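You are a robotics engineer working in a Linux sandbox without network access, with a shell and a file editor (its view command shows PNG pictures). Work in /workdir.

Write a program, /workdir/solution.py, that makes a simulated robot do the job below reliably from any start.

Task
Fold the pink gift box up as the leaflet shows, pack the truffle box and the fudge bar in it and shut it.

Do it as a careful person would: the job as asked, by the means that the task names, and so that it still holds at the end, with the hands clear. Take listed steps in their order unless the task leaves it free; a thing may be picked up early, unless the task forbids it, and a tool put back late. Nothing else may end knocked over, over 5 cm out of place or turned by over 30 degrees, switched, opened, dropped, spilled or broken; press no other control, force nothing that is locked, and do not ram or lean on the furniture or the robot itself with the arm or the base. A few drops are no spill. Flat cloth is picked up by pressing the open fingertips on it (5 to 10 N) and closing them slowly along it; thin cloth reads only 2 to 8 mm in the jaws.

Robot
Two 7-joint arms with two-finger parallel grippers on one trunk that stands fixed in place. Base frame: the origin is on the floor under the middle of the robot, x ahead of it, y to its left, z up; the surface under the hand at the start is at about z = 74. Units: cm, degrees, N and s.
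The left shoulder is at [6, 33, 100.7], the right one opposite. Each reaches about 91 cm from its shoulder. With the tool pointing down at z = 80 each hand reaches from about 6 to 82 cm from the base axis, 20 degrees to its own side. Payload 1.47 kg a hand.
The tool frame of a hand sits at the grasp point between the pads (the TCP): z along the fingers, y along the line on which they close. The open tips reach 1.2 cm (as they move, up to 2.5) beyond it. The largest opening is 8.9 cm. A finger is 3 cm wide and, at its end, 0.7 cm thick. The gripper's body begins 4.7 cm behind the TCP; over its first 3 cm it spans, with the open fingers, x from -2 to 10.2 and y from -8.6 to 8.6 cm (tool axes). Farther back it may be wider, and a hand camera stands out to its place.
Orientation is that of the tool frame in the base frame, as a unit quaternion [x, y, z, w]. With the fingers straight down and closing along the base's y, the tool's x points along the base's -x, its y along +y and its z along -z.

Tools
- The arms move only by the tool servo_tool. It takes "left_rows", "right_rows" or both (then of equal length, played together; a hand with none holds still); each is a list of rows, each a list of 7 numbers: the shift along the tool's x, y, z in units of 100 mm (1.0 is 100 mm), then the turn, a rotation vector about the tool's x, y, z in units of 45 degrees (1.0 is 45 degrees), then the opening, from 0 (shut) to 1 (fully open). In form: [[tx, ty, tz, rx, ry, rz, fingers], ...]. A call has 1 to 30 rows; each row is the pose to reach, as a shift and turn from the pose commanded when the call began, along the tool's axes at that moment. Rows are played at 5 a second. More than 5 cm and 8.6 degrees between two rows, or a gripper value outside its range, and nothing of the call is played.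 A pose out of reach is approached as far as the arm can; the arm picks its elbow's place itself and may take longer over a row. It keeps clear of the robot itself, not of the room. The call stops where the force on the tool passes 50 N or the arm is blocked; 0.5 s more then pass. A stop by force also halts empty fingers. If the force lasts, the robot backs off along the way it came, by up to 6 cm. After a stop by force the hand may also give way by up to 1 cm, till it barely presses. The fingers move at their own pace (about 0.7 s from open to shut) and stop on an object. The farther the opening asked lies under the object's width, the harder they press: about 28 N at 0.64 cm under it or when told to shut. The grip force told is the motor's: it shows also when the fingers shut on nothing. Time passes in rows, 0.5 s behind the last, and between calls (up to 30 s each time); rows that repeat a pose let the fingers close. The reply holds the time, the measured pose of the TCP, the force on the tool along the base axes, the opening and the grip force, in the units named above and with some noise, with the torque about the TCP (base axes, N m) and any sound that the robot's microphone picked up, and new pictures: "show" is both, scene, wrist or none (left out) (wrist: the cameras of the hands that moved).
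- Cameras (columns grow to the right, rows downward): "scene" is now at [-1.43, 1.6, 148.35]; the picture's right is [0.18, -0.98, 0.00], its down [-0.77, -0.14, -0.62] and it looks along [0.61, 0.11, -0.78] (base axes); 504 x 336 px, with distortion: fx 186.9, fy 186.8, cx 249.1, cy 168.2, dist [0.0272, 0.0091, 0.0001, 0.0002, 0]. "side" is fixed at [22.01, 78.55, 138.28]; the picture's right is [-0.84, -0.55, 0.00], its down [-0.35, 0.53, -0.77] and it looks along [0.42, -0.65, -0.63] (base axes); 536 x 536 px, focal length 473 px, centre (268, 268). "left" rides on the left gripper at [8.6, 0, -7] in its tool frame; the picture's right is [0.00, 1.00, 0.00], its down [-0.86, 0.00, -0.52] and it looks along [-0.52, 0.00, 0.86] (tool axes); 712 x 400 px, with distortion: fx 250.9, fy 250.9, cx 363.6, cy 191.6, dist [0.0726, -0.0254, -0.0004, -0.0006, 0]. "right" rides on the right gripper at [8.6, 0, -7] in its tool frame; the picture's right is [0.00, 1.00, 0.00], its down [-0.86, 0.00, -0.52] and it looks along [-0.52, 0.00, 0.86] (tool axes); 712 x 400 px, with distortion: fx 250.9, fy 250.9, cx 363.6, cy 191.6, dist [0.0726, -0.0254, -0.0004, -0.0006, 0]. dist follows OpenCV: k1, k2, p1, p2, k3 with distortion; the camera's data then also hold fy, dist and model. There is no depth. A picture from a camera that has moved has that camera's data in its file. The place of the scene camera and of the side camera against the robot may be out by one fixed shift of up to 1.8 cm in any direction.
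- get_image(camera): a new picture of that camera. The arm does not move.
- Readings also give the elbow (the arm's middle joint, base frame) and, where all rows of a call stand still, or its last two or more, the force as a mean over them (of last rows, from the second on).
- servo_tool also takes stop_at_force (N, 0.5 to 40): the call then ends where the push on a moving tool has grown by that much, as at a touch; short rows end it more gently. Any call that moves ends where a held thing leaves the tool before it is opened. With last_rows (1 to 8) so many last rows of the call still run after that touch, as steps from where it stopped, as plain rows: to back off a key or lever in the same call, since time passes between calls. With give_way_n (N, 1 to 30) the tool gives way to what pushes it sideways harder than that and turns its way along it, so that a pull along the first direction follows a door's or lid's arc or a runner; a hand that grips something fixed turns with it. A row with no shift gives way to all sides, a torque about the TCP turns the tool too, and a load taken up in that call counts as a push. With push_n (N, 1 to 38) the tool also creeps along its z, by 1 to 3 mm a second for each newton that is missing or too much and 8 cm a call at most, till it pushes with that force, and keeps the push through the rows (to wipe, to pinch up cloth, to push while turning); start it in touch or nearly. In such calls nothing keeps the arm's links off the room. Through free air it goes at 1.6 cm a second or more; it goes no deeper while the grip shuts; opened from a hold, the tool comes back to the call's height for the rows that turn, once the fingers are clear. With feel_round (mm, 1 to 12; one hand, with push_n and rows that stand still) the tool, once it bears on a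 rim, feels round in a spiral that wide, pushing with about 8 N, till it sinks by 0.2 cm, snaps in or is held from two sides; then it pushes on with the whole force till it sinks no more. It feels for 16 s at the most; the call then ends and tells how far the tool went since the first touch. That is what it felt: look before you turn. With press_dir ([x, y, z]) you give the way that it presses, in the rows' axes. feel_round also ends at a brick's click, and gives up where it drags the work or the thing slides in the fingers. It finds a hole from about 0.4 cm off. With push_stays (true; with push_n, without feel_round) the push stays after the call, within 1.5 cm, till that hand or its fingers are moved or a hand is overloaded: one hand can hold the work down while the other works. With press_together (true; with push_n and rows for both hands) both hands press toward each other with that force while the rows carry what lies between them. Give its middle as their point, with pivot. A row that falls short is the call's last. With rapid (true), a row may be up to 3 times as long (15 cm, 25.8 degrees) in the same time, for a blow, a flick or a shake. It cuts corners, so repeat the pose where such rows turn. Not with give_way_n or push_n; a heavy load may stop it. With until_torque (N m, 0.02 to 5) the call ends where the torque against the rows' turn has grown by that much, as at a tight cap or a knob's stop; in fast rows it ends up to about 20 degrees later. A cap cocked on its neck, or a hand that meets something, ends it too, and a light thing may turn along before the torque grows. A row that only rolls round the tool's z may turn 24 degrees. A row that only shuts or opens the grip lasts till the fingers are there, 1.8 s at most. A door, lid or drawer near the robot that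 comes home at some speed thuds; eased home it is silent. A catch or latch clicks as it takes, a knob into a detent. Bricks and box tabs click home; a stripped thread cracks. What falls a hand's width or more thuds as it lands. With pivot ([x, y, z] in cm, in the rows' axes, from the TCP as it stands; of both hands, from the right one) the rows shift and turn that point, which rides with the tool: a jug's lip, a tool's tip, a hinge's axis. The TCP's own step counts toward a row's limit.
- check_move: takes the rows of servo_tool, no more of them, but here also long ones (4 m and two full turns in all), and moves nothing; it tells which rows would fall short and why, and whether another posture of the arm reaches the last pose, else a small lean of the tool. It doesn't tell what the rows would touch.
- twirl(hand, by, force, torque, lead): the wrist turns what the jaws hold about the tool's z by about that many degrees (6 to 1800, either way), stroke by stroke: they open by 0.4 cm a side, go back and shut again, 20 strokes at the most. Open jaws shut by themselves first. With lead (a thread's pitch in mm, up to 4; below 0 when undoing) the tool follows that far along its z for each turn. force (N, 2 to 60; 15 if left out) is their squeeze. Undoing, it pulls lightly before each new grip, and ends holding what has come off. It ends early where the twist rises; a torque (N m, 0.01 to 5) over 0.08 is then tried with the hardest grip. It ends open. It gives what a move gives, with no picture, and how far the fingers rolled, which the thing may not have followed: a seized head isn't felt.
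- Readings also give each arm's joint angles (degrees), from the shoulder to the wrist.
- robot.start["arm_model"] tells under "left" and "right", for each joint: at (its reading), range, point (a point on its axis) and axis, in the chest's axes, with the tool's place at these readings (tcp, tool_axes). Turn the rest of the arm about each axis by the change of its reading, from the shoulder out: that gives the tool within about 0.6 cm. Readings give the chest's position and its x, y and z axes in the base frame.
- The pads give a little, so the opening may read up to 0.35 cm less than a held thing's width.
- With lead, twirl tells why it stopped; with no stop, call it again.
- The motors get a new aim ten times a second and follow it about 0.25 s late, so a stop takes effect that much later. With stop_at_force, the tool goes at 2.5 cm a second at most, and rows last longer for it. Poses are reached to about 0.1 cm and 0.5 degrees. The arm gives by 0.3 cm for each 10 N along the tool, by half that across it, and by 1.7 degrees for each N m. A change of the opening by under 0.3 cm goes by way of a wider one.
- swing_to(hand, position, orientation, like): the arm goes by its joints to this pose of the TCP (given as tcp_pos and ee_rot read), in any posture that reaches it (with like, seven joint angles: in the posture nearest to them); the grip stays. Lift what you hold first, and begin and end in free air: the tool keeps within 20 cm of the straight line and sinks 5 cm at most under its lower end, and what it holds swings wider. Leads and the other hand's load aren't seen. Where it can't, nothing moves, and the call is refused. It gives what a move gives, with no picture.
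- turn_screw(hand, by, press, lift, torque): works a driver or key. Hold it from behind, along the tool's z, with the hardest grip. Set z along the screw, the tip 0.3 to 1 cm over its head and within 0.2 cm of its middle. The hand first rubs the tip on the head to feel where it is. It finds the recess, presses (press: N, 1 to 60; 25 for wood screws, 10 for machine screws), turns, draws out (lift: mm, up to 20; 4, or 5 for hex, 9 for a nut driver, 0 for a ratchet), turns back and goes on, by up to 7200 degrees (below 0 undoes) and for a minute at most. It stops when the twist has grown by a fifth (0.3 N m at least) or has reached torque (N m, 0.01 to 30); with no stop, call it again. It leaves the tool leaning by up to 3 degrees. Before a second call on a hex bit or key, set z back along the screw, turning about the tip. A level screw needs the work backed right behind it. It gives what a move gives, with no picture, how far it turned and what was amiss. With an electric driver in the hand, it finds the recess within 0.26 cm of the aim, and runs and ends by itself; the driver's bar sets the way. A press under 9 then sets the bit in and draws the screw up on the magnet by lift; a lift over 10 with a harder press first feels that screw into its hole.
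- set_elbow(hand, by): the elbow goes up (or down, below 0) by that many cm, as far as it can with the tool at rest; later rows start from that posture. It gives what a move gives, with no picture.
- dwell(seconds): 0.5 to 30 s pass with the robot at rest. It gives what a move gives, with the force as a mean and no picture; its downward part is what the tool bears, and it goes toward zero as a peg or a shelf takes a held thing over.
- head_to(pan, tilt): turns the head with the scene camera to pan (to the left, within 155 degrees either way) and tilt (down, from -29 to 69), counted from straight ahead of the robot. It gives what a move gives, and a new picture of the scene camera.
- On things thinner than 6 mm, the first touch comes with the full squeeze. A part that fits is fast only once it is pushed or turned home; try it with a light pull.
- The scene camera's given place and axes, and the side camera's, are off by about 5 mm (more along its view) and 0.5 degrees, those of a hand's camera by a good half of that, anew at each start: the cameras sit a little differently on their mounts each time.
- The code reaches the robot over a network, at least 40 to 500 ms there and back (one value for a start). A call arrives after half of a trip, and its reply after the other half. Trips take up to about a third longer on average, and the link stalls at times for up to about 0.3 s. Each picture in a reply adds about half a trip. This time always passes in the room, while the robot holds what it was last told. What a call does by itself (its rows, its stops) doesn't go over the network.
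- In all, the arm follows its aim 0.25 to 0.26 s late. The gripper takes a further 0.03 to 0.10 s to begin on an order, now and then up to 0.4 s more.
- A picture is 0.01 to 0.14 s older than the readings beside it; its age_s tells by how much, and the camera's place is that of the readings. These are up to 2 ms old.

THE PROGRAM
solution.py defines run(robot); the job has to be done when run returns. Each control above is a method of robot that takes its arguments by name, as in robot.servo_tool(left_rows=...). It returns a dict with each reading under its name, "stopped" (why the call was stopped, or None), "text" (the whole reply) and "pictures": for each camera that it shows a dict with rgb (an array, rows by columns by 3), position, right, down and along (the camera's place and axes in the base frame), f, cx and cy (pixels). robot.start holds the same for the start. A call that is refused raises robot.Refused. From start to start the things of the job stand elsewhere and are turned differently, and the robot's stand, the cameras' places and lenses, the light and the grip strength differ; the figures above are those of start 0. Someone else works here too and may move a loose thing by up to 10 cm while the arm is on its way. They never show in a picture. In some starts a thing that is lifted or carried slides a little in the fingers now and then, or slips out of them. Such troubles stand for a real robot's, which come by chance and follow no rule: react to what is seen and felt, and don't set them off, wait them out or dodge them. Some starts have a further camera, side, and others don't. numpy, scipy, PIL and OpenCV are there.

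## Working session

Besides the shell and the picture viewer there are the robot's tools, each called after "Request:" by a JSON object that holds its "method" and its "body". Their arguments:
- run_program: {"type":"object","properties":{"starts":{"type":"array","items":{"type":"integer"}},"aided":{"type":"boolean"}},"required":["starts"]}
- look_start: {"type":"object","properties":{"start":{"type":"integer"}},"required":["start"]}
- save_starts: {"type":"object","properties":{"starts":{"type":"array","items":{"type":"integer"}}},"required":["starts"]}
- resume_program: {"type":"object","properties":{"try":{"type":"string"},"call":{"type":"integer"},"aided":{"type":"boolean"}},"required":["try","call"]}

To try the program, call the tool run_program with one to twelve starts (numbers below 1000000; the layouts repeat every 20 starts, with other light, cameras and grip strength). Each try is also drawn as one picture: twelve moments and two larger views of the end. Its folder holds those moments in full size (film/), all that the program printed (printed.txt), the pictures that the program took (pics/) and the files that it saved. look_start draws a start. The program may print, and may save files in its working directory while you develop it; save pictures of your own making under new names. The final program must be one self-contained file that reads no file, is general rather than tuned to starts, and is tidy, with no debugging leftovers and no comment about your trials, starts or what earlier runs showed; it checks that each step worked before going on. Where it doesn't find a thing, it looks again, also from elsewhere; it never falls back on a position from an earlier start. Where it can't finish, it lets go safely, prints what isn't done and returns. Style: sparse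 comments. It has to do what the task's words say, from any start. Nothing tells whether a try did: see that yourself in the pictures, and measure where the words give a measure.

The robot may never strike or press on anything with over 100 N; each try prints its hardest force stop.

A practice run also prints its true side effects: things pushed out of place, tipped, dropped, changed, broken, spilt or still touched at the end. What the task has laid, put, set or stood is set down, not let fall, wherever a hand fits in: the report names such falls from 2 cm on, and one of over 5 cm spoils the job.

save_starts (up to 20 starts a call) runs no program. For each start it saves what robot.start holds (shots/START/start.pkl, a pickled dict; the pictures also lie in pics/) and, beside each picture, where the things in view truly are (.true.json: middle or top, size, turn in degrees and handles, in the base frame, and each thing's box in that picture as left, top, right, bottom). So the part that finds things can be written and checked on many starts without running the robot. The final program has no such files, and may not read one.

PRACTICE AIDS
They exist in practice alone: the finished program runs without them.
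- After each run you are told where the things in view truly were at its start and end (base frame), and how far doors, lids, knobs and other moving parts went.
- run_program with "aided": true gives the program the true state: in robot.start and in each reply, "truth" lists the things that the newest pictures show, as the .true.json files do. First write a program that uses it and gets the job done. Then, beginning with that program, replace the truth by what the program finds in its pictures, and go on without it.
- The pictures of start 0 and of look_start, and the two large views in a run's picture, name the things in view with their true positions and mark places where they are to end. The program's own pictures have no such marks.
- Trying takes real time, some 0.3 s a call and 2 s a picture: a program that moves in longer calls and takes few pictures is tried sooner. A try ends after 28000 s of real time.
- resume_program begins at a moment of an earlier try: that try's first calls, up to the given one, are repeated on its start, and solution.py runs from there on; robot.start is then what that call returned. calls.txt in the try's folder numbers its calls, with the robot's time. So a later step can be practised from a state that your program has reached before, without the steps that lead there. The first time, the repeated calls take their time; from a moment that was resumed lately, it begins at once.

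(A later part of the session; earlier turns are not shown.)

Request:
{"method": "run_program", "body": {"starts": [0,1,2,3,4,5,6,7,8,9], "aided": true}}

```text
start 0: the program ran to its end; ended at 42 s after 25 calls; force stops 0; side effects: none; picture: runs/039_start0/film.png
truly, at the start (base frame, cm): pink gift box middle [53.9, 31.4, 74.1], turned -119.0 degrees; truffle box middle [66.0, -7.1, 76.1], turned 136.0 degrees; pink gift box inside top [54.2, 31.2, 74.3], turned -119.0 degrees; fudge bar middle [58.9, -15.5, 76.1], turned 143.0 degrees; marble slab middle [62.5, -11.3, 74.6], turned 139.0 degrees; pink gift box right front ear middle [38.9, 24.3, 74.1], turned to -0.0 degrees (shut 90.0, open 0.0); pink gift box right inner wall middle [43.7, 13.1, 74.1], turned to 0.0 degrees (shut 90.0, open 0.0); pink gift box front wall middle [45.3, 36.2, 74.1], turned to 0.0 degrees (shut 90.0, open 0.0); pink gift box right outer wall middle [47.0, 19.2, 74.1], turned to 0.0 degrees (shut 90.0, open 0.0); pink gift box right wall top middle [45.4, 16.1, 74.1], turned to 0.0 degrees (shut 90.0, open 0.0); pink gift box right back ear middle [55.7, 14.9, 74.1], turned to 0.0 degrees (shut 90.0, open 0.0); pink gift box right lid wing middle [65.1, 11.3, 74.1], turned to 0.0 degrees (shut 90.0, open 0.0); pink gift box left front ear middle [52.0, 47.9, 74.1], turned to -0.0 degrees (shut 90.0, open 0.0); pink gift box back wall middle [62.4, 26.6, 74.1], turned to -0.0 degrees (shut 90.0, open 0.0); pink gift box left outer wall middle [60.7, 43.6, 74.1], turned to 0.0 degrees (shut 90.0, open 0.0)
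truly, at the end (base frame, cm): pink gift box middle [53.6, 31.2, 74.1], turned -119.0 degrees; truffle box middle [66.0, -7.1, 76.1], turned 136.0 degrees; pink gift box inside top [54.0, 31.0, 74.3], turned -119.0 degrees; fudge bar middle [58.9, -15.5, 76.1], turned 143.0 degrees; marble slab middle [62.5, -11.3, 74.6], turned 139.0 degrees; pink gift box left outer wall middle [60.4, 43.4, 74.2], turned to 0.1 degrees (shut 90.0, open 0.0); pink gift box left wall top middle [62.1, 46.4, 74.2], turned to -0.0 degrees (shut 90.0, open 0.0); pink gift box left inner wall middle [63.8, 49.4, 74.2], turned to -0.0 degrees (shut 90.0, open 0.0); pink gift box left front ear middle [51.7, 47.7, 74.2], turned to 0.0 degrees (shut 90.0, open 0.0); pink gift box left back ear middle [68.6, 38.2, 74.2], turned to 0.0 degrees (shut 90.0, open 0.0); pink gift box front wall middle [45.1, 35.9, 74.2], turned to 0.0 degrees (shut 90.0, open 0.0); pink gift box back wall middle [62.2, 26.4, 74.2], turned to 0.0 degrees (shut 90.0, open 0.0); pink gift box left lid wing middle [76.6, 32.2, 74.2], turned to 0.0 degrees (shut 90.0, open 0.0); pink gift box lid middle [70.6, 21.7, 74.2], turned to -0.0 degrees (shut 90.0, open 0.0); pink gift box right lid wing middle [64.9, 11.1, 74.2], turned to 0.0 degrees (shut 90.0, open 0.0); pink gift box right outer wall middle [46.8, 18.9, 74.2], turned to 0.0 degrees (shut 90.0, open 0.0)
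truly, parts that move: pink gift box right front ear turns from 90 (shut) to 0 (open) degrees: -0 at the start, -0 to -0 on the way, -0 at the end; pink gift box right inner wall turns from 90 (shut) to 0 (open) degrees: 0 at the start, 0 to 0 on the way, -0 at the end; pink gift box front wall turns from 90 (shut) to 0 (open) degrees: 0 at the start, 0 to 0 on the way, 0 at the end; pink gift box right outer wall turns from 90 (shut) to 0 (open) degrees: 0 at the start, 0 to 0 on the way, 0 at the end; pink gift box right wall top turns from 90 (shut) to 0 (open) degrees: 0 at the start, 0 to 0 on the way, -0 at the end; pink gift box right back ear turns from 90 (shut) to 0 (open) degrees: 0 at the start, 0 to 0 on the way, 0 at the end; pink gift box right lid wing turns from 90 (shut) to 0 (open) degrees: 0 at the start, 0 to 0 on the way, 0 at the end; pink gift box left front ear turns from 90 (shut) to 0 (open) degrees: -0 at the start, -0 to -0 on the way, 0 at the end

start 1: the program ran to its end; ended at 45 s after 28 calls; force stops 0; side effects: none; picture: runs/039_start1/film.png
truly, at the start (base frame, cm): pink gift box middle [48.7, 17.8, 74.1], turned -156.0 degrees; truffle box middle [59.9, -24.4, 76.1], turned 92.0 degrees; pink gift box inside top [48.8, 17.5, 74.3], turned -156.0 degrees; fudge bar middle [48.9, -25.4, 76.1], turned 98.0 degrees; pink gift box front wall middle [44.8, 26.8, 74.1], turned to 0.0 degrees (shut 90.0, open 0.0); pink gift box right outer wall middle [35.9, 12.2, 74.1], turned to 0.0 degrees (shut 90.0, open 0.0); pink gift box right front ear middle [32.4, 21.3, 74.1], turned to -0.0 degrees (shut 90.0, open 0.0); pink gift box right wall top middle [32.7, 10.8, 74.1], turned to 0.0 degrees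 (shut 90.0, open 0.0); pink gift box back wall middle [52.6, 8.8, 74.1], turned to -0.0 degrees (shut 90.0, open 0.0); pink gift box right back ear middle [40.2, 3.5, 74.1], turned to 0.0 degrees (shut 90.0, open 0.0); pink gift box right inner wall middle [29.5, 9.4, 74.1], turned to 0.0 degrees (shut 90.0, open 0.0); pink gift box left outer wall middle [61.5, 23.5, 74.1], turned to 0.0 degrees (shut 90.0, open 0.0); pink gift box left front ear middle [57.1, 32.1, 74.1], turned to -0.0 degrees (shut 90.0, open 0.0); pink gift box left back ear middle [64.9, 14.4, 74.1], turned to 0.0 degrees (shut 90.0, open 0.0); pink gift box lid middle [56.5, 0.0, 74.1], turned to 0.0 degrees (shut 90.0, open 0.0); pink gift box left wall top middle [64.7, 24.9, 74.1], turned to 0.0 degrees (shut 90.0, open 0.0)
truly, at the end (base frame, cm): pink gift box middle [48.7, 17.8, 74.1], turned -156.0 degrees; truffle box middle [59.9, -24.4, 76.1], turned 92.0 degrees; pink gift box inside top [48.8, 17.5, 74.3], turned -156.0 degrees; fudge bar middle [48.9, -25.4, 76.1], turned 98.0 degrees; marble slab middle [54.4, -24.9, 74.6], turned 95.0 degrees; pink gift box front wall middle [44.8, 26.8, 74.1], turned to 0.0 degrees (shut 90.0, open 0.0); pink gift box right front ear middle [32.4, 21.3, 74.1], turned to -0.0 degrees (shut 90.0, open 0.0); pink gift box left front ear middle [57.1, 32.1, 74.1], turned to -0.0 degrees (shut 90.0, open 0.0); pink gift box right outer wall middle [35.9, 12.2, 74.1], turned to 0.0 degrees (shut 90.0, open 0.0); pink gift box tuck flap middle [60.2, -8.5, 74.1], turned to -0.0 degrees (shut 90.0, open 0.0); pink gift box left outer wall middle [61.5, 23.5, 74.1], turned to 0.0 degrees (shut 90.0, open 0.0); pink gift box right lid wing middle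 [45.5, -5.0, 74.1], turned to 0.0 degrees (shut 90.0, open 0.0); pink gift box right wall top middle [32.7, 10.8, 74.1], turned to 0.0 degrees (shut 90.0, open 0.0); pink gift box back wall middle [52.6, 8.8, 74.1], turned to -0.0 degrees (shut 90.0, open 0.0); pink gift box left wall top middle [64.7, 24.9, 74.1], turned to 0.0 degrees (shut 90.0, open 0.0); pink gift box right inner wall middle [29.5, 9.4, 74.1], turned to 0.0 degrees (shut 90.0, open 0.0)
truly, parts that move: pink gift box front wall turns from 90 (shut) to 0 (open) degrees: 0 at the start, 0 to 0 on the way, 0 at the end; pink gift box right outer wall turns from 90 (shut) to 0 (open) degrees: 0 at the start, 0 to 0 on the way, 0 at the end; pink gift box right front ear turns from 90 (shut) to 0 (open) degrees: -0 at the start, -0 to -0 on the way, -0 at the end; pink gift box right wall top turns from 90 (shut) to 0 (open) degrees: 0 at the start, 0 to 0 on the way, 0 at the end; pink gift box back wall turns from 90 (shut) to 0 (open) degrees: -0 at the start, -0 to -0 on the way, -0 at the end; pink gift box right back ear turns from 90 (shut) to 0 (open) degrees: 0 at the start, 0 to 0 on the way, 0 at the end; pink gift box right inner wall turns from 90 (shut) to 0 (open) degrees: 0 at the start, 0 to 0 on the way, 0 at the end; pink gift box left outer wall turns from 90 (shut) to 0 (open) degrees: 0 at the start, 0 to 0 on the way, 0 at the end

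start 2: the program ran to its end; ended at 43 s after 26 calls; force stops 0; side effects: none; picture: runs/039_start2/film.png
truly, at the start (base frame, cm): pink gift box middle [56.8, 12.0, 74.1], turned -63.0 degrees; truffle box middle [45.5, -19.5, 76.1], turned 175.0 degrees; pink gift box inside top [57.1, 12.1, 74.3], turned -63.0 degrees; fudge bar middle [45.1, -30.5, 76.1], turned -178.0 degrees; marble slab middle [45.3, -25.0, 74.6], turned 178.0 degrees; pink gift box right front ear middle [54.2, -4.4, 74.1], turned to -0.0 degrees (shut 90.0, open 0.0); pink gift box left front ear middle [42.1, 19.6, 74.1], turned to -0.0 degrees (shut 90.0, open 0.0); pink gift box front wall middle [48.0, 7.6, 74.1], turned to 0.0 degrees (shut 90.0, open 0.0); pink gift box right inner wall middle [66.2, -6.7, 74.1], turned to 0.0 degrees (shut 90.0, open 0.0); pink gift box right wall top middle [64.6, -3.7, 74.1], turned to 0.0 degrees (shut 90.0, open 0.0); pink gift box left outer wall middle [50.5, 24.5, 74.1], turned to 0.0 degrees (shut 90.0, open 0.0); pink gift box left wall top middle [48.9, 27.6, 74.1], turned to 0.0 degrees (shut 90.0, open 0.0); pink gift box right outer wall middle [63.1, -0.5, 74.1], turned to 0.0 degrees (shut 90.0, open 0.0); pink gift box left inner wall middle [47.3, 30.6, 74.1], turned to 0.0 degrees (shut 90.0, open 0.0); pink gift box left back ear middle [59.3, 28.4, 74.1], turned to 0.0 degrees (shut 90.0, open 0.0); pink gift box back wall middle [65.5, 16.4, 74.1], turned to -0.0 degrees (shut 90.0, open 0.0)
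truly, at the end (base frame, cm): pink gift box middle [56.6, 11.9, 74.2], turned -63.0 degrees; truffle box middle [45.5, -19.5, 76.1], turned 175.0 degrees; pink gift box inside top [56.9, 12.1, 74.3], turned -63.0 degrees; fudge bar middle [45.1, -30.5, 76.1], turned -178.0 degrees; marble slab middle [45.3, -25.0, 74.6], turned 178.0 degrees; pink gift box left back ear middle [59.2, 28.3, 74.2], turned to 0.0 degrees (shut 90.0, open 0.0); pink gift box left lid wing middle [68.7, 31.5, 74.2], turned to 0.0 degrees (shut 90.0, open 0.0); pink gift box left outer wall middle [50.3, 24.4, 74.2], turned to 0.0 degrees (shut 90.0, open 0.0); pink gift box left wall top middle [48.7, 27.5, 74.2], turned to -0.0 degrees (shut 90.0, open 0.0); pink gift box back wall middle [65.4, 16.3, 74.2], turned to 0.0 degrees (shut 90.0, open 0.0); pink gift box left inner wall middle [47.2, 30.6, 74.2], turned to -0.0 degrees (shut 90.0, open 0.0); pink gift box lid middle [74.0, 20.6, 74.2], turned to -0.0 degrees (shut 90.0, open 0.0); pink gift box tuck flap middle [82.2, 24.8, 74.1], turned to -0.0 degrees (shut 90.0, open 0.0); pink gift box left front ear middle [41.9, 19.6, 74.2], turned to -0.0 degrees (shut 90.0, open 0.0); pink gift box front wall middle [47.9, 7.5, 74.2], turned to 0.0 degrees (shut 90.0, open 0.0); pink gift box right front ear middle [54.0, -4.5, 74.2], turned to 0.0 degrees (shut 90.0, open 0.0)
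truly, parts that move: pink gift box right front ear turns from 90 (shut) to 0 (open) degrees: -0 at the start, -0 to -0 on the way, 0 at the end; pink gift box left front ear turns from 90 (shut) to 0 (open) degrees: -0 at the start, -0 to -0 on the way, -0 at the end; pink gift box front wall turns from 90 (shut) to 0 (open) degrees: 0 at the start, 0 to 0 on the way, 0 at the end; pink gift box right inner wall turns from 90 (shut) to 0 (open) degrees: 0 at the start, 0 to 0 on the way, -0 at the end; pink gift box right wall top turns from 90 (shut) to 0 (open) degrees: 0 at the start, 0 to 0 on the way, -0 at the end; pink gift box left outer wall turns from 90 (shut) to 0 (open) degrees: 0 at the start, 0 to 0 on the way, 0 at the end; pink gift box left wall top turns from 90 (shut) to 0 (open) degrees: 0 at the start, 0 to 0 on the way, -0 at the end; pink gift box right outer wall turns from 90 (shut) to 0 (open) degrees: 0 at the start, 0 to 0 on the way, 0 at the end

start 3: the program ran to its end; ended at 40 s after 28 calls; force stops 0; side effects: none; picture: runs/039_start3/film.png
truly, at the start (base frame, cm): pink gift box middle [54.6, 8.3, 74.1], turned -74.0 degrees; truffle box middle [62.2, -25.9, 76.1], turned -57.0 degrees; pink gift box inside top [55.0, 8.4, 74.3], turned -74.0 degrees; fudge bar middle [71.0, -19.3, 76.1], turned -50.0 degrees; pink gift box left outer wall middle [50.8, 21.8, 74.1], turned to 0.0 degrees (shut 90.0, open 0.0); pink gift box left back ear middle [60.3, 23.9, 74.1], turned to 0.0 degrees (shut 90.0, open 0.0); pink gift box left wall top middle [49.9, 25.1, 74.1], turned to 0.0 degrees (shut 90.0, open 0.0); pink gift box left inner wall middle [48.9, 28.4, 74.1], turned to 0.0 degrees (shut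 90.0, open 0.0); pink gift box back wall middle [64.1, 11.0, 74.1], turned to -0.0 degrees (shut 90.0, open 0.0); pink gift box left front ear middle [41.6, 18.6, 74.1], turned to -0.0 degrees (shut 90.0, open 0.0); pink gift box left lid wing middle [70.2, 25.2, 74.1], turned to 0.0 degrees (shut 90.0, open 0.0); pink gift box front wall middle [45.2, 5.6, 74.1], turned to 0.0 degrees (shut 90.0, open 0.0); pink gift box lid middle [73.3, 13.6, 74.1], turned to 0.0 degrees (shut 90.0, open 0.0); pink gift box right back ear middle [67.6, -2.0, 74.1], turned to 0.0 degrees (shut 90.0, open 0.0); pink gift box right outer wall middle [58.4, -5.2, 74.1], turned to 0.0 degrees (shut 90.0, open 0.0); pink gift box tuck flap middle [82.3, 16.1, 74.1], turned to -0.0 degrees (shut 90.0, open 0.0)
truly, at the end (base frame, cm): pink gift box middle [54.6, 8.3, 74.1], turned -74.0 degrees; truffle box middle [62.2, -25.9, 76.1], turned -57.0 degrees; pink gift box inside top [55.0, 8.4, 74.3], turned -74.0 degrees; fudge bar middle [71.0, -19.3, 76.1], turned -50.0 degrees; marble slab middle [66.6, -22.6, 74.6], turned -53.0 degrees; pink gift box left outer wall middle [50.8, 21.8, 74.2], turned to 0.0 degrees (shut 90.0, open 0.0); pink gift box left wall top middle [49.9, 25.1, 74.2], turned to -0.0 degrees (shut 90.0, open 0.0); pink gift box left inner wall middle [48.9, 28.4, 74.1], turned to 0.0 degrees (shut 90.0, open 0.0); pink gift box right inner wall middle [60.3, -11.8, 74.1], turned to 0.0 degrees (shut 90.0, open 0.0); pink gift box left back ear middle [60.3, 23.9, 74.1], turned to 0.0 degrees (shut 90.0, open 0.0); pink gift box right wall top middle [59.4, -8.5, 74.1], turned to 0.0 degrees (shut 90.0, open 0.0); pink gift box left front ear middle [41.6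, 18.6, 74.1], turned to -0.0 degrees (shut 90.0, open 0.0); pink gift box right back ear middle [67.6, -2.0, 74.1], turned to 0.0 degrees (shut 90.0, open 0.0); pink gift box right outer wall middle [58.4, -5.2, 74.1], turned to -0.0 degrees (shut 90.0, open 0.0); pink gift box back wall middle [64.1, 11.0, 74.1], turned to -0.0 degrees (shut 90.0, open 0.0); pink gift box left lid wing middle [70.2, 25.2, 74.1], turned to 0.0 degrees (shut 90.0, open 0.0)
truly, parts that move: pink gift box left outer wall turns from 90 (shut) to 0 (open) degrees: 0 at the start, 0 to 0 on the way, 0 at the end; pink gift box left back ear turns from 90 (shut) to 0 (open) degrees: 0 at the start, 0 to 0 on the way, 0 at the end; pink gift box left wall top turns from 90 (shut) to 0 (open) degrees: 0 at the start, 0 to 0 on the way, -0 at the end; pink gift box left inner wall turns from 90 (shut) to 0 (open) degrees: 0 at the start, 0 to 0 on the way, 0 at the end; pink gift box back wall turns from 90 (shut) to 0 (open) degrees: -0 at the start, -0 to -0 on the way, -0 at the end; pink gift box left front ear turns from 90 (shut) to 0 (open) degrees: -0 at the start, -0 to -0 on the way, -0 at the end; pink gift box left lid wing turns from 90 (shut) to 0 (open) degrees: 0 at the start, 0 to 0 on the way, 0 at the end; pink gift box front wall turns from 90 (shut) to 0 (open) degrees: 0 at the start, 0 to 0 on the way, 0 at the end

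start 4: the program ran to its end; ended at 44 s after 28 calls; force stops 0; side effects: none; picture: runs/039_start4/film.png
truly, at the start (base frame, cm): pink gift box middle [52.1, 18.2, 74.1], turned -63.0 degrees; truffle box middle [64.8, -26.9, 76.1], turned -4.0 degrees; pink gift box inside top [52.4, 18.4, 74.3], turned -63.0 degrees; fudge bar middle [65.0, -15.9, 76.1], turned 3.0 degrees; pink gift box front wall middle [43.3, 13.8, 74.1], turned to 0.0 degrees (shut 90.0, open 0.0); pink gift box left front ear middle [37.4, 26.0, 74.1], turned to -0.0 degrees (shut 90.0, open 0.0); pink gift box left outer wall middle [45.8, 30.7, 74.1], turned to 0.0 degrees (shut 90.0, open 0.0); pink gift box right front ear middle [49.5, 1.8, 74.1], turned to -0.0 degrees (shut 90.0, open 0.0); pink gift box left wall top middle [44.3, 33.9, 74.1], turned to 0.0 degrees (shut 90.0, open 0.0); pink gift box back wall middle [60.9, 22.6, 74.1], turned to -0.0 degrees (shut 90.0, open 0.0); pink gift box right outer wall middle [58.3, 5.7, 74.1], turned to 0.0 degrees (shut 90.0, open 0.0); pink gift box left inner wall middle [42.7, 36.9, 74.1], turned to 0.0 degrees (shut 90.0, open 0.0); pink gift box left back ear middle [54.7, 34.6, 74.1], turned to 0.0 degrees (shut 90.0, open 0.0); pink gift box right wall top middle [59.9, 2.6, 74.1], turned to 0.0 degrees (shut 90.0, open 0.0); pink gift box right back ear middle [66.8, 10.5, 74.1], turned to 0.0 degrees (shut 90.0, open 0.0); pink gift box right inner wall middle [61.4, -0.5, 74.1], turned to 0.0 degrees (shut 90.0, open 0.0)
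truly, at the end (base frame, cm): pink gift box middle [51.9, 18.0, 74.1], turned -64.0 degrees; truffle box middle [64.8, -26.9, 76.1], turned -4.0 degrees; pink gift box inside top [52.3, 18.2, 74.3], turned -64.0 degrees; fudge bar middle [65.0, -15.9, 76.1], turned 3.0 degrees; marble slab middle [64.9, -21.4, 74.6], turned -1.0 degrees; pink gift box left back ear middle [54.6, 34.4, 74.2], turned to 0.0 degrees (shut 90.0, open 0.0); pink gift box left lid wing middle [64.1, 37.6, 74.2], turned to 0.0 degrees (shut 90.0, open 0.0); pink gift box left outer wall middle [45.7, 30.6, 74.2], turned to 0.0 degrees (shut 90.0, open 0.0); pink gift box left wall top middle [44.1, 33.7, 74.2], turned to -0.0 degrees (shut 90.0, open 0.0); pink gift box right inner wall middle [61.2, -0.7, 74.2], turned to -0.0 degrees (shut 90.0, open 0.0); pink gift box left inner wall middle [42.6, 36.8, 74.2], turned to -0.0 degrees (shut 90.0, open 0.0); pink gift box back wall middle [60.7, 22.4, 74.2], turned to 0.0 degrees (shut 90.0, open 0.0); pink gift box lid middle [69.3, 26.7, 74.2], turned to -0.0 degrees (shut 90.0, open 0.0); pink gift box right wall top middle [59.7, 2.4, 74.2], turned to -0.0 degrees (shut 90.0, open 0.0); pink gift box tuck flap middle [77.6, 30.8, 74.2], turned to -0.0 degrees (shut 90.0, open 0.0); pink gift box right outer wall middle [58.2, 5.5, 74.2], turned to 0.0 degrees (shut 90.0, open 0.0)
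truly, parts that move: pink gift box front wall turns from 90 (shut) to 0 (open) degrees: 0 at the start, 0 to 0 on the way, 0 at the end; pink gift box left front ear turns from 90 (shut) to 0 (open) degrees: -0 at the start, -0 to -0 on the way, -0 at the end; pink gift box left outer wall turns from 90 (shut) to 0 (open) degrees: 0 at the start, 0 to 0 on the way, 0 at the end; pink gift box right front ear turns from 90 (shut) to 0 (open) degrees: -0 at the start, -0 to -0 on the way, 0 at the end; pink gift box left wall top turns from 90 (shut) to 0 (open) degrees: 0 at the start, 0 to 0 on the way, -0 at the end; pink gift box back wall turns from 90 (shut) to 0 (open) degrees: -0 at the start, -0 to -0 on the way, 0 at the end; pink gift box right outer wall turns from 90 (shut) to 0 (open) degrees: 0 at the start, 0 to 0 on the way, 0 at the end; pink gift box left inner wall turns from 90 (shut) to 0 (open) degrees: 0 at the start, 0 to 0 on the way, -0 at the end

start 5: the program ran to its end; ended at 44 s after 25 calls; force stops 0; side effects: none; picture: runs/039_start5/film.png
truly, at the start (base frame, cm): pink gift box middle [58.2, 23.1, 74.1], turned -92.0 degrees; truffle box middle [50.2, -12.4, 76.1], turned 165.0 degrees; pink gift box inside top [58.6, 23.1, 74.3], turned -92.0 degrees; fudge bar middle [48.0, -23.2, 76.1], turned 172.0 degrees; marble slab middle [49.1, -17.8, 74.6], turned 168.0 degrees; pink gift box right inner wall middle [57.5, 2.2, 74.1], turned to 0.0 degrees (shut 90.0, open 0.0); pink gift box right wall top middle [57.6, 5.7, 74.1], turned to 0.0 degrees (shut 90.0, open 0.0); pink gift box right front ear middle [48.1, 10.0, 74.1], turned to -0.0 degrees (shut 90.0, open 0.0); pink gift box right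 outer wall middle [57.7, 9.1, 74.1], turned to 0.0 degrees (shut 90.0, open 0.0); pink gift box front wall middle [48.4, 23.5, 74.1], turned to 0.0 degrees (shut 90.0, open 0.0); pink gift box right back ear middle [67.4, 9.3, 74.1], turned to 0.0 degrees (shut 90.0, open 0.0); pink gift box left front ear middle [49.0, 36.9, 74.1], turned to -0.0 degrees (shut 90.0, open 0.0); pink gift box left outer wall middle [58.7, 37.1, 74.1], turned to 0.0 degrees (shut 90.0, open 0.0); pink gift box left wall top middle [58.8, 40.6, 74.1], turned to 0.0 degrees (shut 90.0, open 0.0); pink gift box right lid wing middle [77.4, 10.4, 74.1], turned to 0.0 degrees (shut 90.0, open 0.0); pink gift box left inner wall middle [58.9, 44.0, 74.1], turned to 0.0 degrees (shut 90.0, open 0.0)
truly, at the end (base frame, cm): pink gift box middle [57.9, 23.0, 74.1], turned -92.0 degrees; truffle box middle [50.2, -12.4, 76.1], turned 165.0 degrees; pink gift box inside top [58.3, 23.0, 74.3], turned -92.0 degrees; fudge bar middle [48.0, -23.2, 76.1], turned 172.0 degrees; marble slab middle [49.1, -17.8, 74.6], turned 168.0 degrees; pink gift box left back ear middle [68.1, 36.2, 74.2], turned to 0.0 degrees (shut 90.0, open 0.0); pink gift box left wall top middle [58.5, 40.5, 74.2], turned to -0.0 degrees (shut 90.0, open 0.0); pink gift box left outer wall middle [58.4, 37.0, 74.2], turned to 0.0 degrees (shut 90.0, open 0.0); pink gift box left inner wall middle [58.6, 43.9, 74.2], turned to -0.0 degrees (shut 90.0, open 0.0); pink gift box left lid wing middle [77.9, 34.4, 74.2], turned to 0.0 degrees (shut 90.0, open 0.0); pink gift box left front ear middle [48.7, 36.8, 74.2], turned to 0.0 degrees (shut 90.0, open 0.0); pink gift box back wall middle [67.7, 22.7, 74.2], turned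 to 0.0 degrees (shut 90.0, open 0.0); pink gift box lid middle [77.4, 22.4, 74.2], turned to -0.0 degrees (shut 90.0, open 0.0); pink gift box front wall middle [48.2, 23.3, 74.2], turned to 0.0 degrees (shut 90.0, open 0.0); pink gift box right inner wall middle [57.2, 2.1, 74.1], turned to -0.0 degrees (shut 90.0, open 0.0); pink gift box tuck flap middle [86.6, 22.1, 74.2], turned to -0.0 degrees (shut 90.0, open 0.0)
truly, parts that move: pink gift box right inner wall turns from 90 (shut) to 0 (open) degrees: 0 at the start, 0 to 0 on the way, -0 at the end; pink gift box right wall top turns from 90 (shut) to 0 (open) degrees: 0 at the start, 0 to 0 on the way, 0 at the end; pink gift box right front ear turns from 90 (shut) to 0 (open) degrees: -0 at the start, -0 to -0 on the way, 0 at the end; pink gift box right outer wall turns from 90 (shut) to 0 (open) degrees: 0 at the start, 0 to 0 on the way, -0 at the end; pink gift box front wall turns from 90 (shut) to 0 (open) degrees: 0 at the start, 0 to 0 on the way, 0 at the end; pink gift box right back ear turns from 90 (shut) to 0 (open) degrees: 0 at the start, 0 to 0 on the way, 0 at the end; pink gift box left front ear turns from 90 (shut) to 0 (open) degrees: -0 at the start, -0 to -0 on the way, 0 at the end; pink gift box left outer wall turns from 90 (shut) to 0 (open) degrees: 0 at the start, 0 to 0 on the way, 0 at the end

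start 6: the program ran to its end; ended at 41 s after 26 calls; force stops 0; side effects: none; picture: runs/039_start6/film.png
truly, at the start (base frame, cm): pink gift box middle [63.5, 28.6, 74.1], turned 25.0 degrees; truffle box middle [78.1, -1.0, 76.1], turned 127.0 degrees; pink gift box inside top [63.3, 29.0, 74.3], turned 25.0 degrees; fudge bar middle [69.8, -8.1, 76.1], turned 134.0 degrees; pink gift box left inner wall middle [44.5, 19.8, 74.1], turned to 0.0 degrees (shut 90.0, open 0.0); pink gift box left wall top middle [47.6, 21.2, 74.1], turned to 0.0 degrees (shut 90.0, open 0.0); pink gift box left back ear middle [47.2, 31.7, 74.1], turned to 0.0 degrees (shut 90.0, open 0.0); pink gift box left outer wall middle [50.8, 22.7, 74.1], turned to 0.0 degrees (shut 90.0, open 0.0); pink gift box left lid wing middle [44.3, 41.3, 74.1], turned to 0.0 degrees (shut 90.0, open 0.0); pink gift box left front ear middle [55.3, 14.1, 74.1], turned to -0.0 degrees (shut 90.0, open 0.0); pink gift box back wall middle [59.4, 37.5, 74.1], turned to -0.0 degrees (shut 90.0, open 0.0); green napkin middle [78.7, -83.5, 76.1], its own corners [[84.0, -84.2, 74.1], [80.8, -93.6, 75.1], [73.7, -88.6, 74.9], [77.6, -71.3, 74.0]], 21% lying open; pink gift box lid middle [55.3, 46.2, 74.1], turned to 0.0 degrees (shut 90.0, open 0.0); pink gift box front wall middle [67.6, 19.7, 74.1], turned to 0.0 degrees (shut 90.0, open 0.0)
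truly, at the end (base frame, cm): pink gift box middle [63.5, 28.6, 74.1], turned 25.0 degrees; truffle box middle [78.1, -1.0, 76.1], turned 127.0 degrees; pink gift box inside top [63.3, 29.0, 74.3], turned 25.0 degrees; fudge bar middle [69.8, -8.1, 76.1], turned 134.0 degrees; marble slab middle [73.9, -4.6, 74.6], turned 131.0 degrees; pink gift box left front ear middle [55.3, 14.1, 74.1], turned to -0.0 degrees (shut 90.0, open 0.0); pink gift box front wall middle [67.6, 19.7, 74.1], turned to 0.0 degrees (shut 90.0, open 0.0); pink gift box left inner wall middle [44.5, 19.8, 74.1], turned to 0.0 degrees (shut 90.0, open 0.0); pink gift box right front ear middle [79.8, 25.5, 74.1], turned to -0.0 degrees (shut 90.0, open 0.0); pink gift box left wall top middle [47.6, 21.2, 74.1], turned to 0.0 degrees (shut 90.0, open 0.0); pink gift box left outer wall middle [50.8, 22.7, 74.1], turned to 0.0 degrees (shut 90.0, open 0.0); pink gift box right outer wall middle [76.2, 34.5, 74.1], turned to 0.0 degrees (shut 90.0, open 0.0); gift box leaflet middle [101.5, 31.0, 87.3], turned -85.0 degrees; pink gift box right wall top middle [79.4, 36.0, 74.1], turned to 0.0 degrees (shut 90.0, open 0.0); pink gift box left back ear middle [47.2, 31.7, 74.1], turned to 0.0 degrees (shut 90.0, open 0.0); pink gift box right inner wall middle [82.5, 37.4, 74.1], turned to 0.0 degrees (shut 90.0, open 0.0)
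truly, parts that move: pink gift box left inner wall turns from 90 (shut) to 0 (open) degrees: 0 at the start, 0 to 0 on the way, 0 at the end; pink gift box left wall top turns from 90 (shut) to 0 (open) degrees: 0 at the start, 0 to 0 on the way, 0 at the end; pink gift box left back ear turns from 90 (shut) to 0 (open) degrees: 0 at the start, 0 to 0 on the way, 0 at the end; pink gift box left outer wall turns from 90 (shut) to 0 (open) degrees: 0 at the start, 0 to 0 on the way, 0 at the end; pink gift box left lid wing turns from 90 (shut) to 0 (open) degrees: 0 at the start, 0 to 0 on the way, 0 at the end; pink gift box left front ear turns from 90 (shut) to 0 (open) degrees: -0 at the start, -0 to -0 on the way, -0 at the end; pink gift box back wall turns from 90 (shut) to 0 (open) degrees: -0 at the start, -0 to -0 on the way, -0 at the end; pink gift box lid turns from 90 (shut) to 0 (open) degrees: 0 at the start, 0 to 0 on the way, 0 at the end

start 7: the program ran to its end; ended at 45 s after 25 calls; force stops 0; side effects: none; picture: runs/039_start7/film.png
truly, at the start (base frame, cm): pink gift box middle [48.2, 17.1, 74.1], turned -87.0 degrees; truffle box middle [61.8, -11.3, 76.1], turned 131.0 degrees; pink gift box inside top [48.6, 17.2, 74.3], turned -87.0 degrees; fudge bar middle [54.0, -19.0, 76.1], turned 138.0 degrees; pink gift box left front ear middle [37.7, 30.0, 74.1], turned to -0.0 degrees (shut 90.0, open 0.0); pink gift box left outer wall middle [47.4, 31.1, 74.1], turned to 0.0 degrees (shut 90.0, open 0.0); pink gift box right inner wall middle [49.5, -3.7, 74.1], turned to 0.0 degrees (shut 90.0, open 0.0); pink gift box left wall top middle [47.2, 34.6, 74.1], turned to 0.0 degrees (shut 90.0, open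 0.0); marble slab middle [57.9, -15.2, 74.6], turned 135.0 degrees; pink gift box front wall middle [38.4, 16.6, 74.1], turned to 0.0 degrees (shut 90.0, open 0.0); pink gift box left inner wall middle [47.0, 38.0, 74.1], turned to 0.0 degrees (shut 90.0, open 0.0); pink gift box right wall top middle [49.3, -0.3, 74.1], turned to 0.0 degrees (shut 90.0, open 0.0); pink gift box left back ear middle [57.1, 31.2, 74.1], turned to 0.0 degrees (shut 90.0, open 0.0); pink gift box right front ear middle [39.4, 3.1, 74.1], turned to -0.0 degrees (shut 90.0, open 0.0); pink gift box right outer wall middle [49.0, 3.2, 74.1], turned to 0.0 degrees (shut 90.0, open 0.0); pink gift box back wall middle [58.0, 17.7, 74.1], turned to -0.0 degrees (shut 90.0, open 0.0)
truly, at the end (base frame, cm): pink gift box middle [48.1, 17.1, 74.1], turned -87.0 degrees; truffle box middle [61.8, -11.3, 76.1], turned 131.0 degrees; pink gift box inside top [48.5, 17.1, 74.3], turned -87.0 degrees; fudge bar middle [54.0, -19.0, 76.1], turned 138.0 degrees; marble slab middle [57.9, -15.2, 74.6], turned 135.0 degrees; pink gift box left back ear middle [57.0, 31.1, 74.2], turned to 0.0 degrees (shut 90.0, open 0.0); pink gift box left wall top middle [47.1, 34.6, 74.2], turned to -0.0 degrees (shut 90.0, open 0.0); pink gift box left outer wall middle [47.3, 31.1, 74.2], turned to 0.0 degrees (shut 90.0, open 0.0); pink gift box left inner wall middle [46.9, 38.0, 74.2], turned to -0.0 degrees (shut 90.0, open 0.0); pink gift box left lid wing middle [67.0, 30.3, 74.2], turned to 0.0 degrees (shut 90.0, open 0.0); pink gift box right inner wall middle [49.4, -3.8, 74.2], turned to -0.0 degrees (shut 90.0, open 0.0); pink gift box back wall middle [57.9, 17.7, 74.2], turned to 0.0 degrees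 (shut 90.0, open 0.0); pink gift box left front ear middle [37.7, 30.0, 74.2], turned to -0.0 degrees (shut 90.0, open 0.0); pink gift box right wall top middle [49.2, -0.4, 74.2], turned to -0.0 degrees (shut 90.0, open 0.0); pink gift box lid middle [67.5, 18.3, 74.2], turned to -0.0 degrees (shut 90.0, open 0.0); pink gift box right outer wall middle [49.0, 3.1, 74.2], turned to 0.0 degrees (shut 90.0, open 0.0)
truly, parts that move: pink gift box left front ear turns from 90 (shut) to 0 (open) degrees: -0 at the start, -0 to -0 on the way, -0 at the end; pink gift box left outer wall turns from 90 (shut) to 0 (open) degrees: 0 at the start, 0 to 0 on the way, 0 at the end; pink gift box right inner wall turns from 90 (shut) to 0 (open) degrees: 0 at the start, 0 to 0 on the way, -0 at the end; pink gift box left wall top turns from 90 (shut) to 0 (open) degrees: 0 at the start, 0 to 0 on the way, -0 at the end; pink gift box front wall turns from 90 (shut) to 0 (open) degrees: 0 at the start, 0 to 0 on the way, 0 at the end; pink gift box left inner wall turns from 90 (shut) to 0 (open) degrees: 0 at the start, 0 to 0 on the way, -0 at the end; pink gift box right wall top turns from 90 (shut) to 0 (open) degrees: 0 at the start, 0 to 0 on the way, -0 at the end; pink gift box left back ear turns from 90 (shut) to 0 (open) degrees: 0 at the start, 0 to 0 on the way, 0 at the end

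start 8: the program ran to its end; ended at 44 s after 27 calls; force stops 0; side effects: none; picture: runs/039_start8/film.png
truly, at the start (base frame, cm): pink gift box middle [43.6, 17.1, 74.1], turned -126.0 degrees; truffle box middle [53.4, -16.3, 76.1], turned 90.0 degrees; pink gift box inside top [43.9, 16.9, 74.3], turned -126.0 degrees; fudge bar middle [42.4, -16.9, 76.1], turned 96.0 degrees; marble slab middle [47.9, -16.6, 74.6], turned 93.0 degrees; pink gift box right lid wing middle [52.2, -4.2, 74.1], turned to 0.0 degrees (shut 90.0, open 0.0); pink gift box front wall middle [35.7, 22.9, 74.1], turned to 0.0 degrees (shut 90.0, open 0.0); pink gift box right back ear middle [43.4, 0.5, 74.1], turned to 0.0 degrees (shut 90.0, open 0.0); pink gift box back wall middle [51.5, 11.3, 74.1], turned to -0.0 degrees (shut 90.0, open 0.0); pink gift box right outer wall middle [35.3, 5.9, 74.1], turned to 0.0 degrees (shut 90.0, open 0.0); pink gift box left outer wall middle [51.9, 28.4, 74.1], turned to 0.0 degrees (shut 90.0, open 0.0); pink gift box right front ear middle [27.8, 12.0, 74.1], turned to -0.0 degrees (shut 90.0, open 0.0); pink gift box right inner wall middle [31.2, 0.3, 74.1], turned to 0.0 degrees (shut 90.0, open 0.0); pink gift box left front ear middle [43.8, 33.7, 74.1], turned to -0.0 degrees (shut 90.0, open 0.0); pink gift box right wall top middle [33.2, 3.1, 74.1], turned to 0.0 degrees (shut 90.0, open 0.0); pink gift box left back ear middle [59.4, 22.3, 74.1], turned to 0.0 degrees (shut 90.0, open 0.0)
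truly, at the end (base frame, cm): pink gift box middle [43.5, 17.1, 74.1], turned -126.0 degrees; truffle box middle [53.4, -16.3, 76.1], turned 90.0 degrees; pink gift box inside top [43.8, 16.9, 74.3], turned -126.0 degrees; fudge bar middle [42.4, -16.9, 76.1], turned 96.0 degrees; marble slab middle [47.9, -16.6, 74.6], turned 93.0 degrees; pink gift box left outer wall middle [51.8, 28.4, 74.2], turned to 0.1 degrees (shut 90.0, open 0.0); pink gift box left wall top middle [53.9, 31.2, 74.2], turned to 0.0 degrees (shut 90.0, open 0.0); pink gift box left front ear middle [43.7, 33.7, 74.2], turned to 0.0 degrees (shut 90.0, open 0.0); pink gift box left inner wall middle [55.9, 34.0, 74.2], turned to 0.0 degrees (shut 90.0, open 0.0); pink gift box left back ear middle [59.3, 22.2, 74.2], turned to 0.0 degrees (shut 90.0, open 0.0); pink gift box front wall middle [35.6, 22.9, 74.2], turned to -0.0 degrees (shut 90.0, open 0.0); pink gift box right lid wing middle [52.1, -4.2, 74.2], turned to 0.0 degrees (shut 90.0, open 0.0); pink gift box right back ear middle [43.3, 0.5, 74.2], turned to 0.0 degrees (shut 90.0, open 0.0); pink gift box back wall middle [51.4, 11.3, 74.1], turned to 0.0 degrees (shut 90.0, open 0.0); pink gift box right inner wall middle [31.1, 0.3, 74.2], turned to -0.0 degrees (shut 90.0, open 0.0); pink gift box right wall top middle [33.1, 3.0, 74.2], turned to -0.0 degrees (shut 90.0, open 0.0)
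truly, parts that move: pink gift box right lid wing turns from 90 (shut) to 0 (open) degrees: 0 at the start, 0 to 0 on the way, 0 at the end; pink gift box front wall turns from 90 (shut) to 0 (open) degrees: 0 at the start, 0 to 0 on the way, -0 at the end; pink gift box right back ear turns from 90 (shut) to 0 (open) degrees: 0 at the start, 0 to 0 on the way, 0 at the end; pink gift box back wall turns from 90 (shut) to 0 (open) degrees: -0 at the start, -0 to -0 on the way, 0 at the end; pink gift box right outer wall turns from 90 (shut) to 0 (open) degrees: 0 at the start, 0 to 0 on the way, 0 at the end; pink gift box left outer wall turns from 90 (shut) to 0 (open) degrees: 0 at the start, 0 to 0.1 on the way, 0.1 at the end; pink gift box right front ear turns from 90 (shut) to 0 (open) degrees: -0 at the start, -0 to -0 on the way, -0 at the end; pink gift box right inner wall turns from 90 (shut) to 0 (open) degrees: 0 at the start, 0 to 0 on the way, -0 at the end

start 9: the program ran to its end; ended at 42 s after 26 calls; force stops 0; side effects: none; picture: runs/039_start9/film.png
truly, at the start (base frame, cm): pink gift box middle [56.9, 33.1, 74.1], turned -53.0 degrees; truffle box middle [55.3, -14.2, 76.1], turned 3.0 degrees; pink gift box inside top [57.3, 33.3, 74.3], turned -53.0 degrees; fudge bar middle [54.1, -3.3, 76.1], turned 10.0 degrees; marble slab middle [54.7, -8.8, 74.6], turned 6.0 degrees; pink gift box front wall middle [49.2, 27.2, 74.1], turned to 0.0 degrees (shut 90.0, open 0.0); pink gift box left front ear middle [41.1, 38.0, 74.1], turned to -0.0 degrees (shut 90.0, open 0.0); pink gift box left outer wall middle [48.5, 44.2, 74.1], turned to 0.0 degrees (shut 90.0, open 0.0); pink gift box right front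 ear middle [57.4, 16.5, 74.1], turned to -0.0 degrees (shut 90.0, open 0.0); pink gift box left wall top middle [46.4, 47.0, 74.1], turned to 0.0 degrees (shut 90.0, open 0.0); pink gift box left inner wall middle [44.3, 49.7, 74.1], turned to 0.0 degrees (shut 90.0, open 0.0); pink gift box right outer wall middle [65.4, 21.9, 74.1], turned to 0.0 degrees (shut 90.0, open 0.0)
truly, at the end (base frame, cm): pink gift box middle [56.9, 33.1, 74.1], turned -53.0 degrees; truffle box middle [55.3, -14.2, 76.1], turned 3.0 degrees; pink gift box inside top [57.2, 33.3, 74.3], turned -53.0 degrees; fudge bar middle [54.1, -3.3, 76.1], turned 10.0 degrees; marble slab middle [54.7, -8.8, 74.6], turned 6.0 degrees; pink gift box left lid wing middle [65.2, 54.6, 74.2], turned to 0.0 degrees (shut 90.0, open 0.0); pink gift box left back ear middle [56.4, 49.7, 74.2], turned to 0.0 degrees (shut 90.0, open 0.0); pink gift box lid middle [72.4, 44.9, 74.2], turned to 0.0 degrees (shut 90.0, open 0.0); pink gift box back wall middle [64.7, 39.0, 74.1], turned to 0.0 degrees (shut 90.0, open 0.0); pink gift box left outer wall middle [48.4, 44.2, 74.2], turned to 0.0 degrees (shut 90.0, open 0.0); pink gift box left wall top middle [46.3, 47.0, 74.2], turned to -0.0 degrees (shut 90.0, open 0.0); pink gift box left inner wall middle [44.2, 49.8, 74.2], turned to -0.0 degrees (shut 90.0, open 0.0); pink gift box tuck flap middle [79.8, 50.5, 74.2], turned to -0.0 degrees (shut 90.0, open 0.0); pink gift box right front ear middle [57.3, 16.5, 74.1], turned to -0.0 degrees (shut 90.0, open 0.0); pink gift box right inner wall middle [69.5, 16.4, 74.2], turned to -0.0 degrees (shut 90.0, open 0.0); pink gift box left front ear middle [41.0, 38.0, 74.1], turned to -0.0 degrees (shut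 90.0, open 0.0)
truly, parts that move: pink gift box front wall turns from 90 (shut) to 0 (open) degrees: 0 at the start, 0 to 0 on the way, -0 at the end; pink gift box left front ear turns from 90 (shut) to 0 (open) degrees: -0 at the start, -0 to -0 on the way, -0 at the end; pink gift box left outer wall turns from 90 (shut) to 0 (open) degrees: 0 at the start, 0 to 0 on the way, 0 at the end; pink gift box right front ear turns from 90 (shut) to 0 (open) degrees: -0 at the start, -0 to -0 on the way, -0 at the end; pink gift box left wall top turns from 90 (shut) to 0 (open) degrees: 0 at the start, 0 to 0 on the way, -0 at the end; pink gift box left inner wall turns from 90 (shut) to 0 (open) degrees: 0 at the start, 0 to 0 on the way, -0 at the end; pink gift box right outer wall turns from 90 (shut) to 0 (open) degrees: 0 at the start, 0 to 0 on the way, 0 at the end; pink gift box left back ear turns from 90 (shut) to 0 (open) degrees: 0 at the start, 0 to 0 on the way, 0 at the end
```

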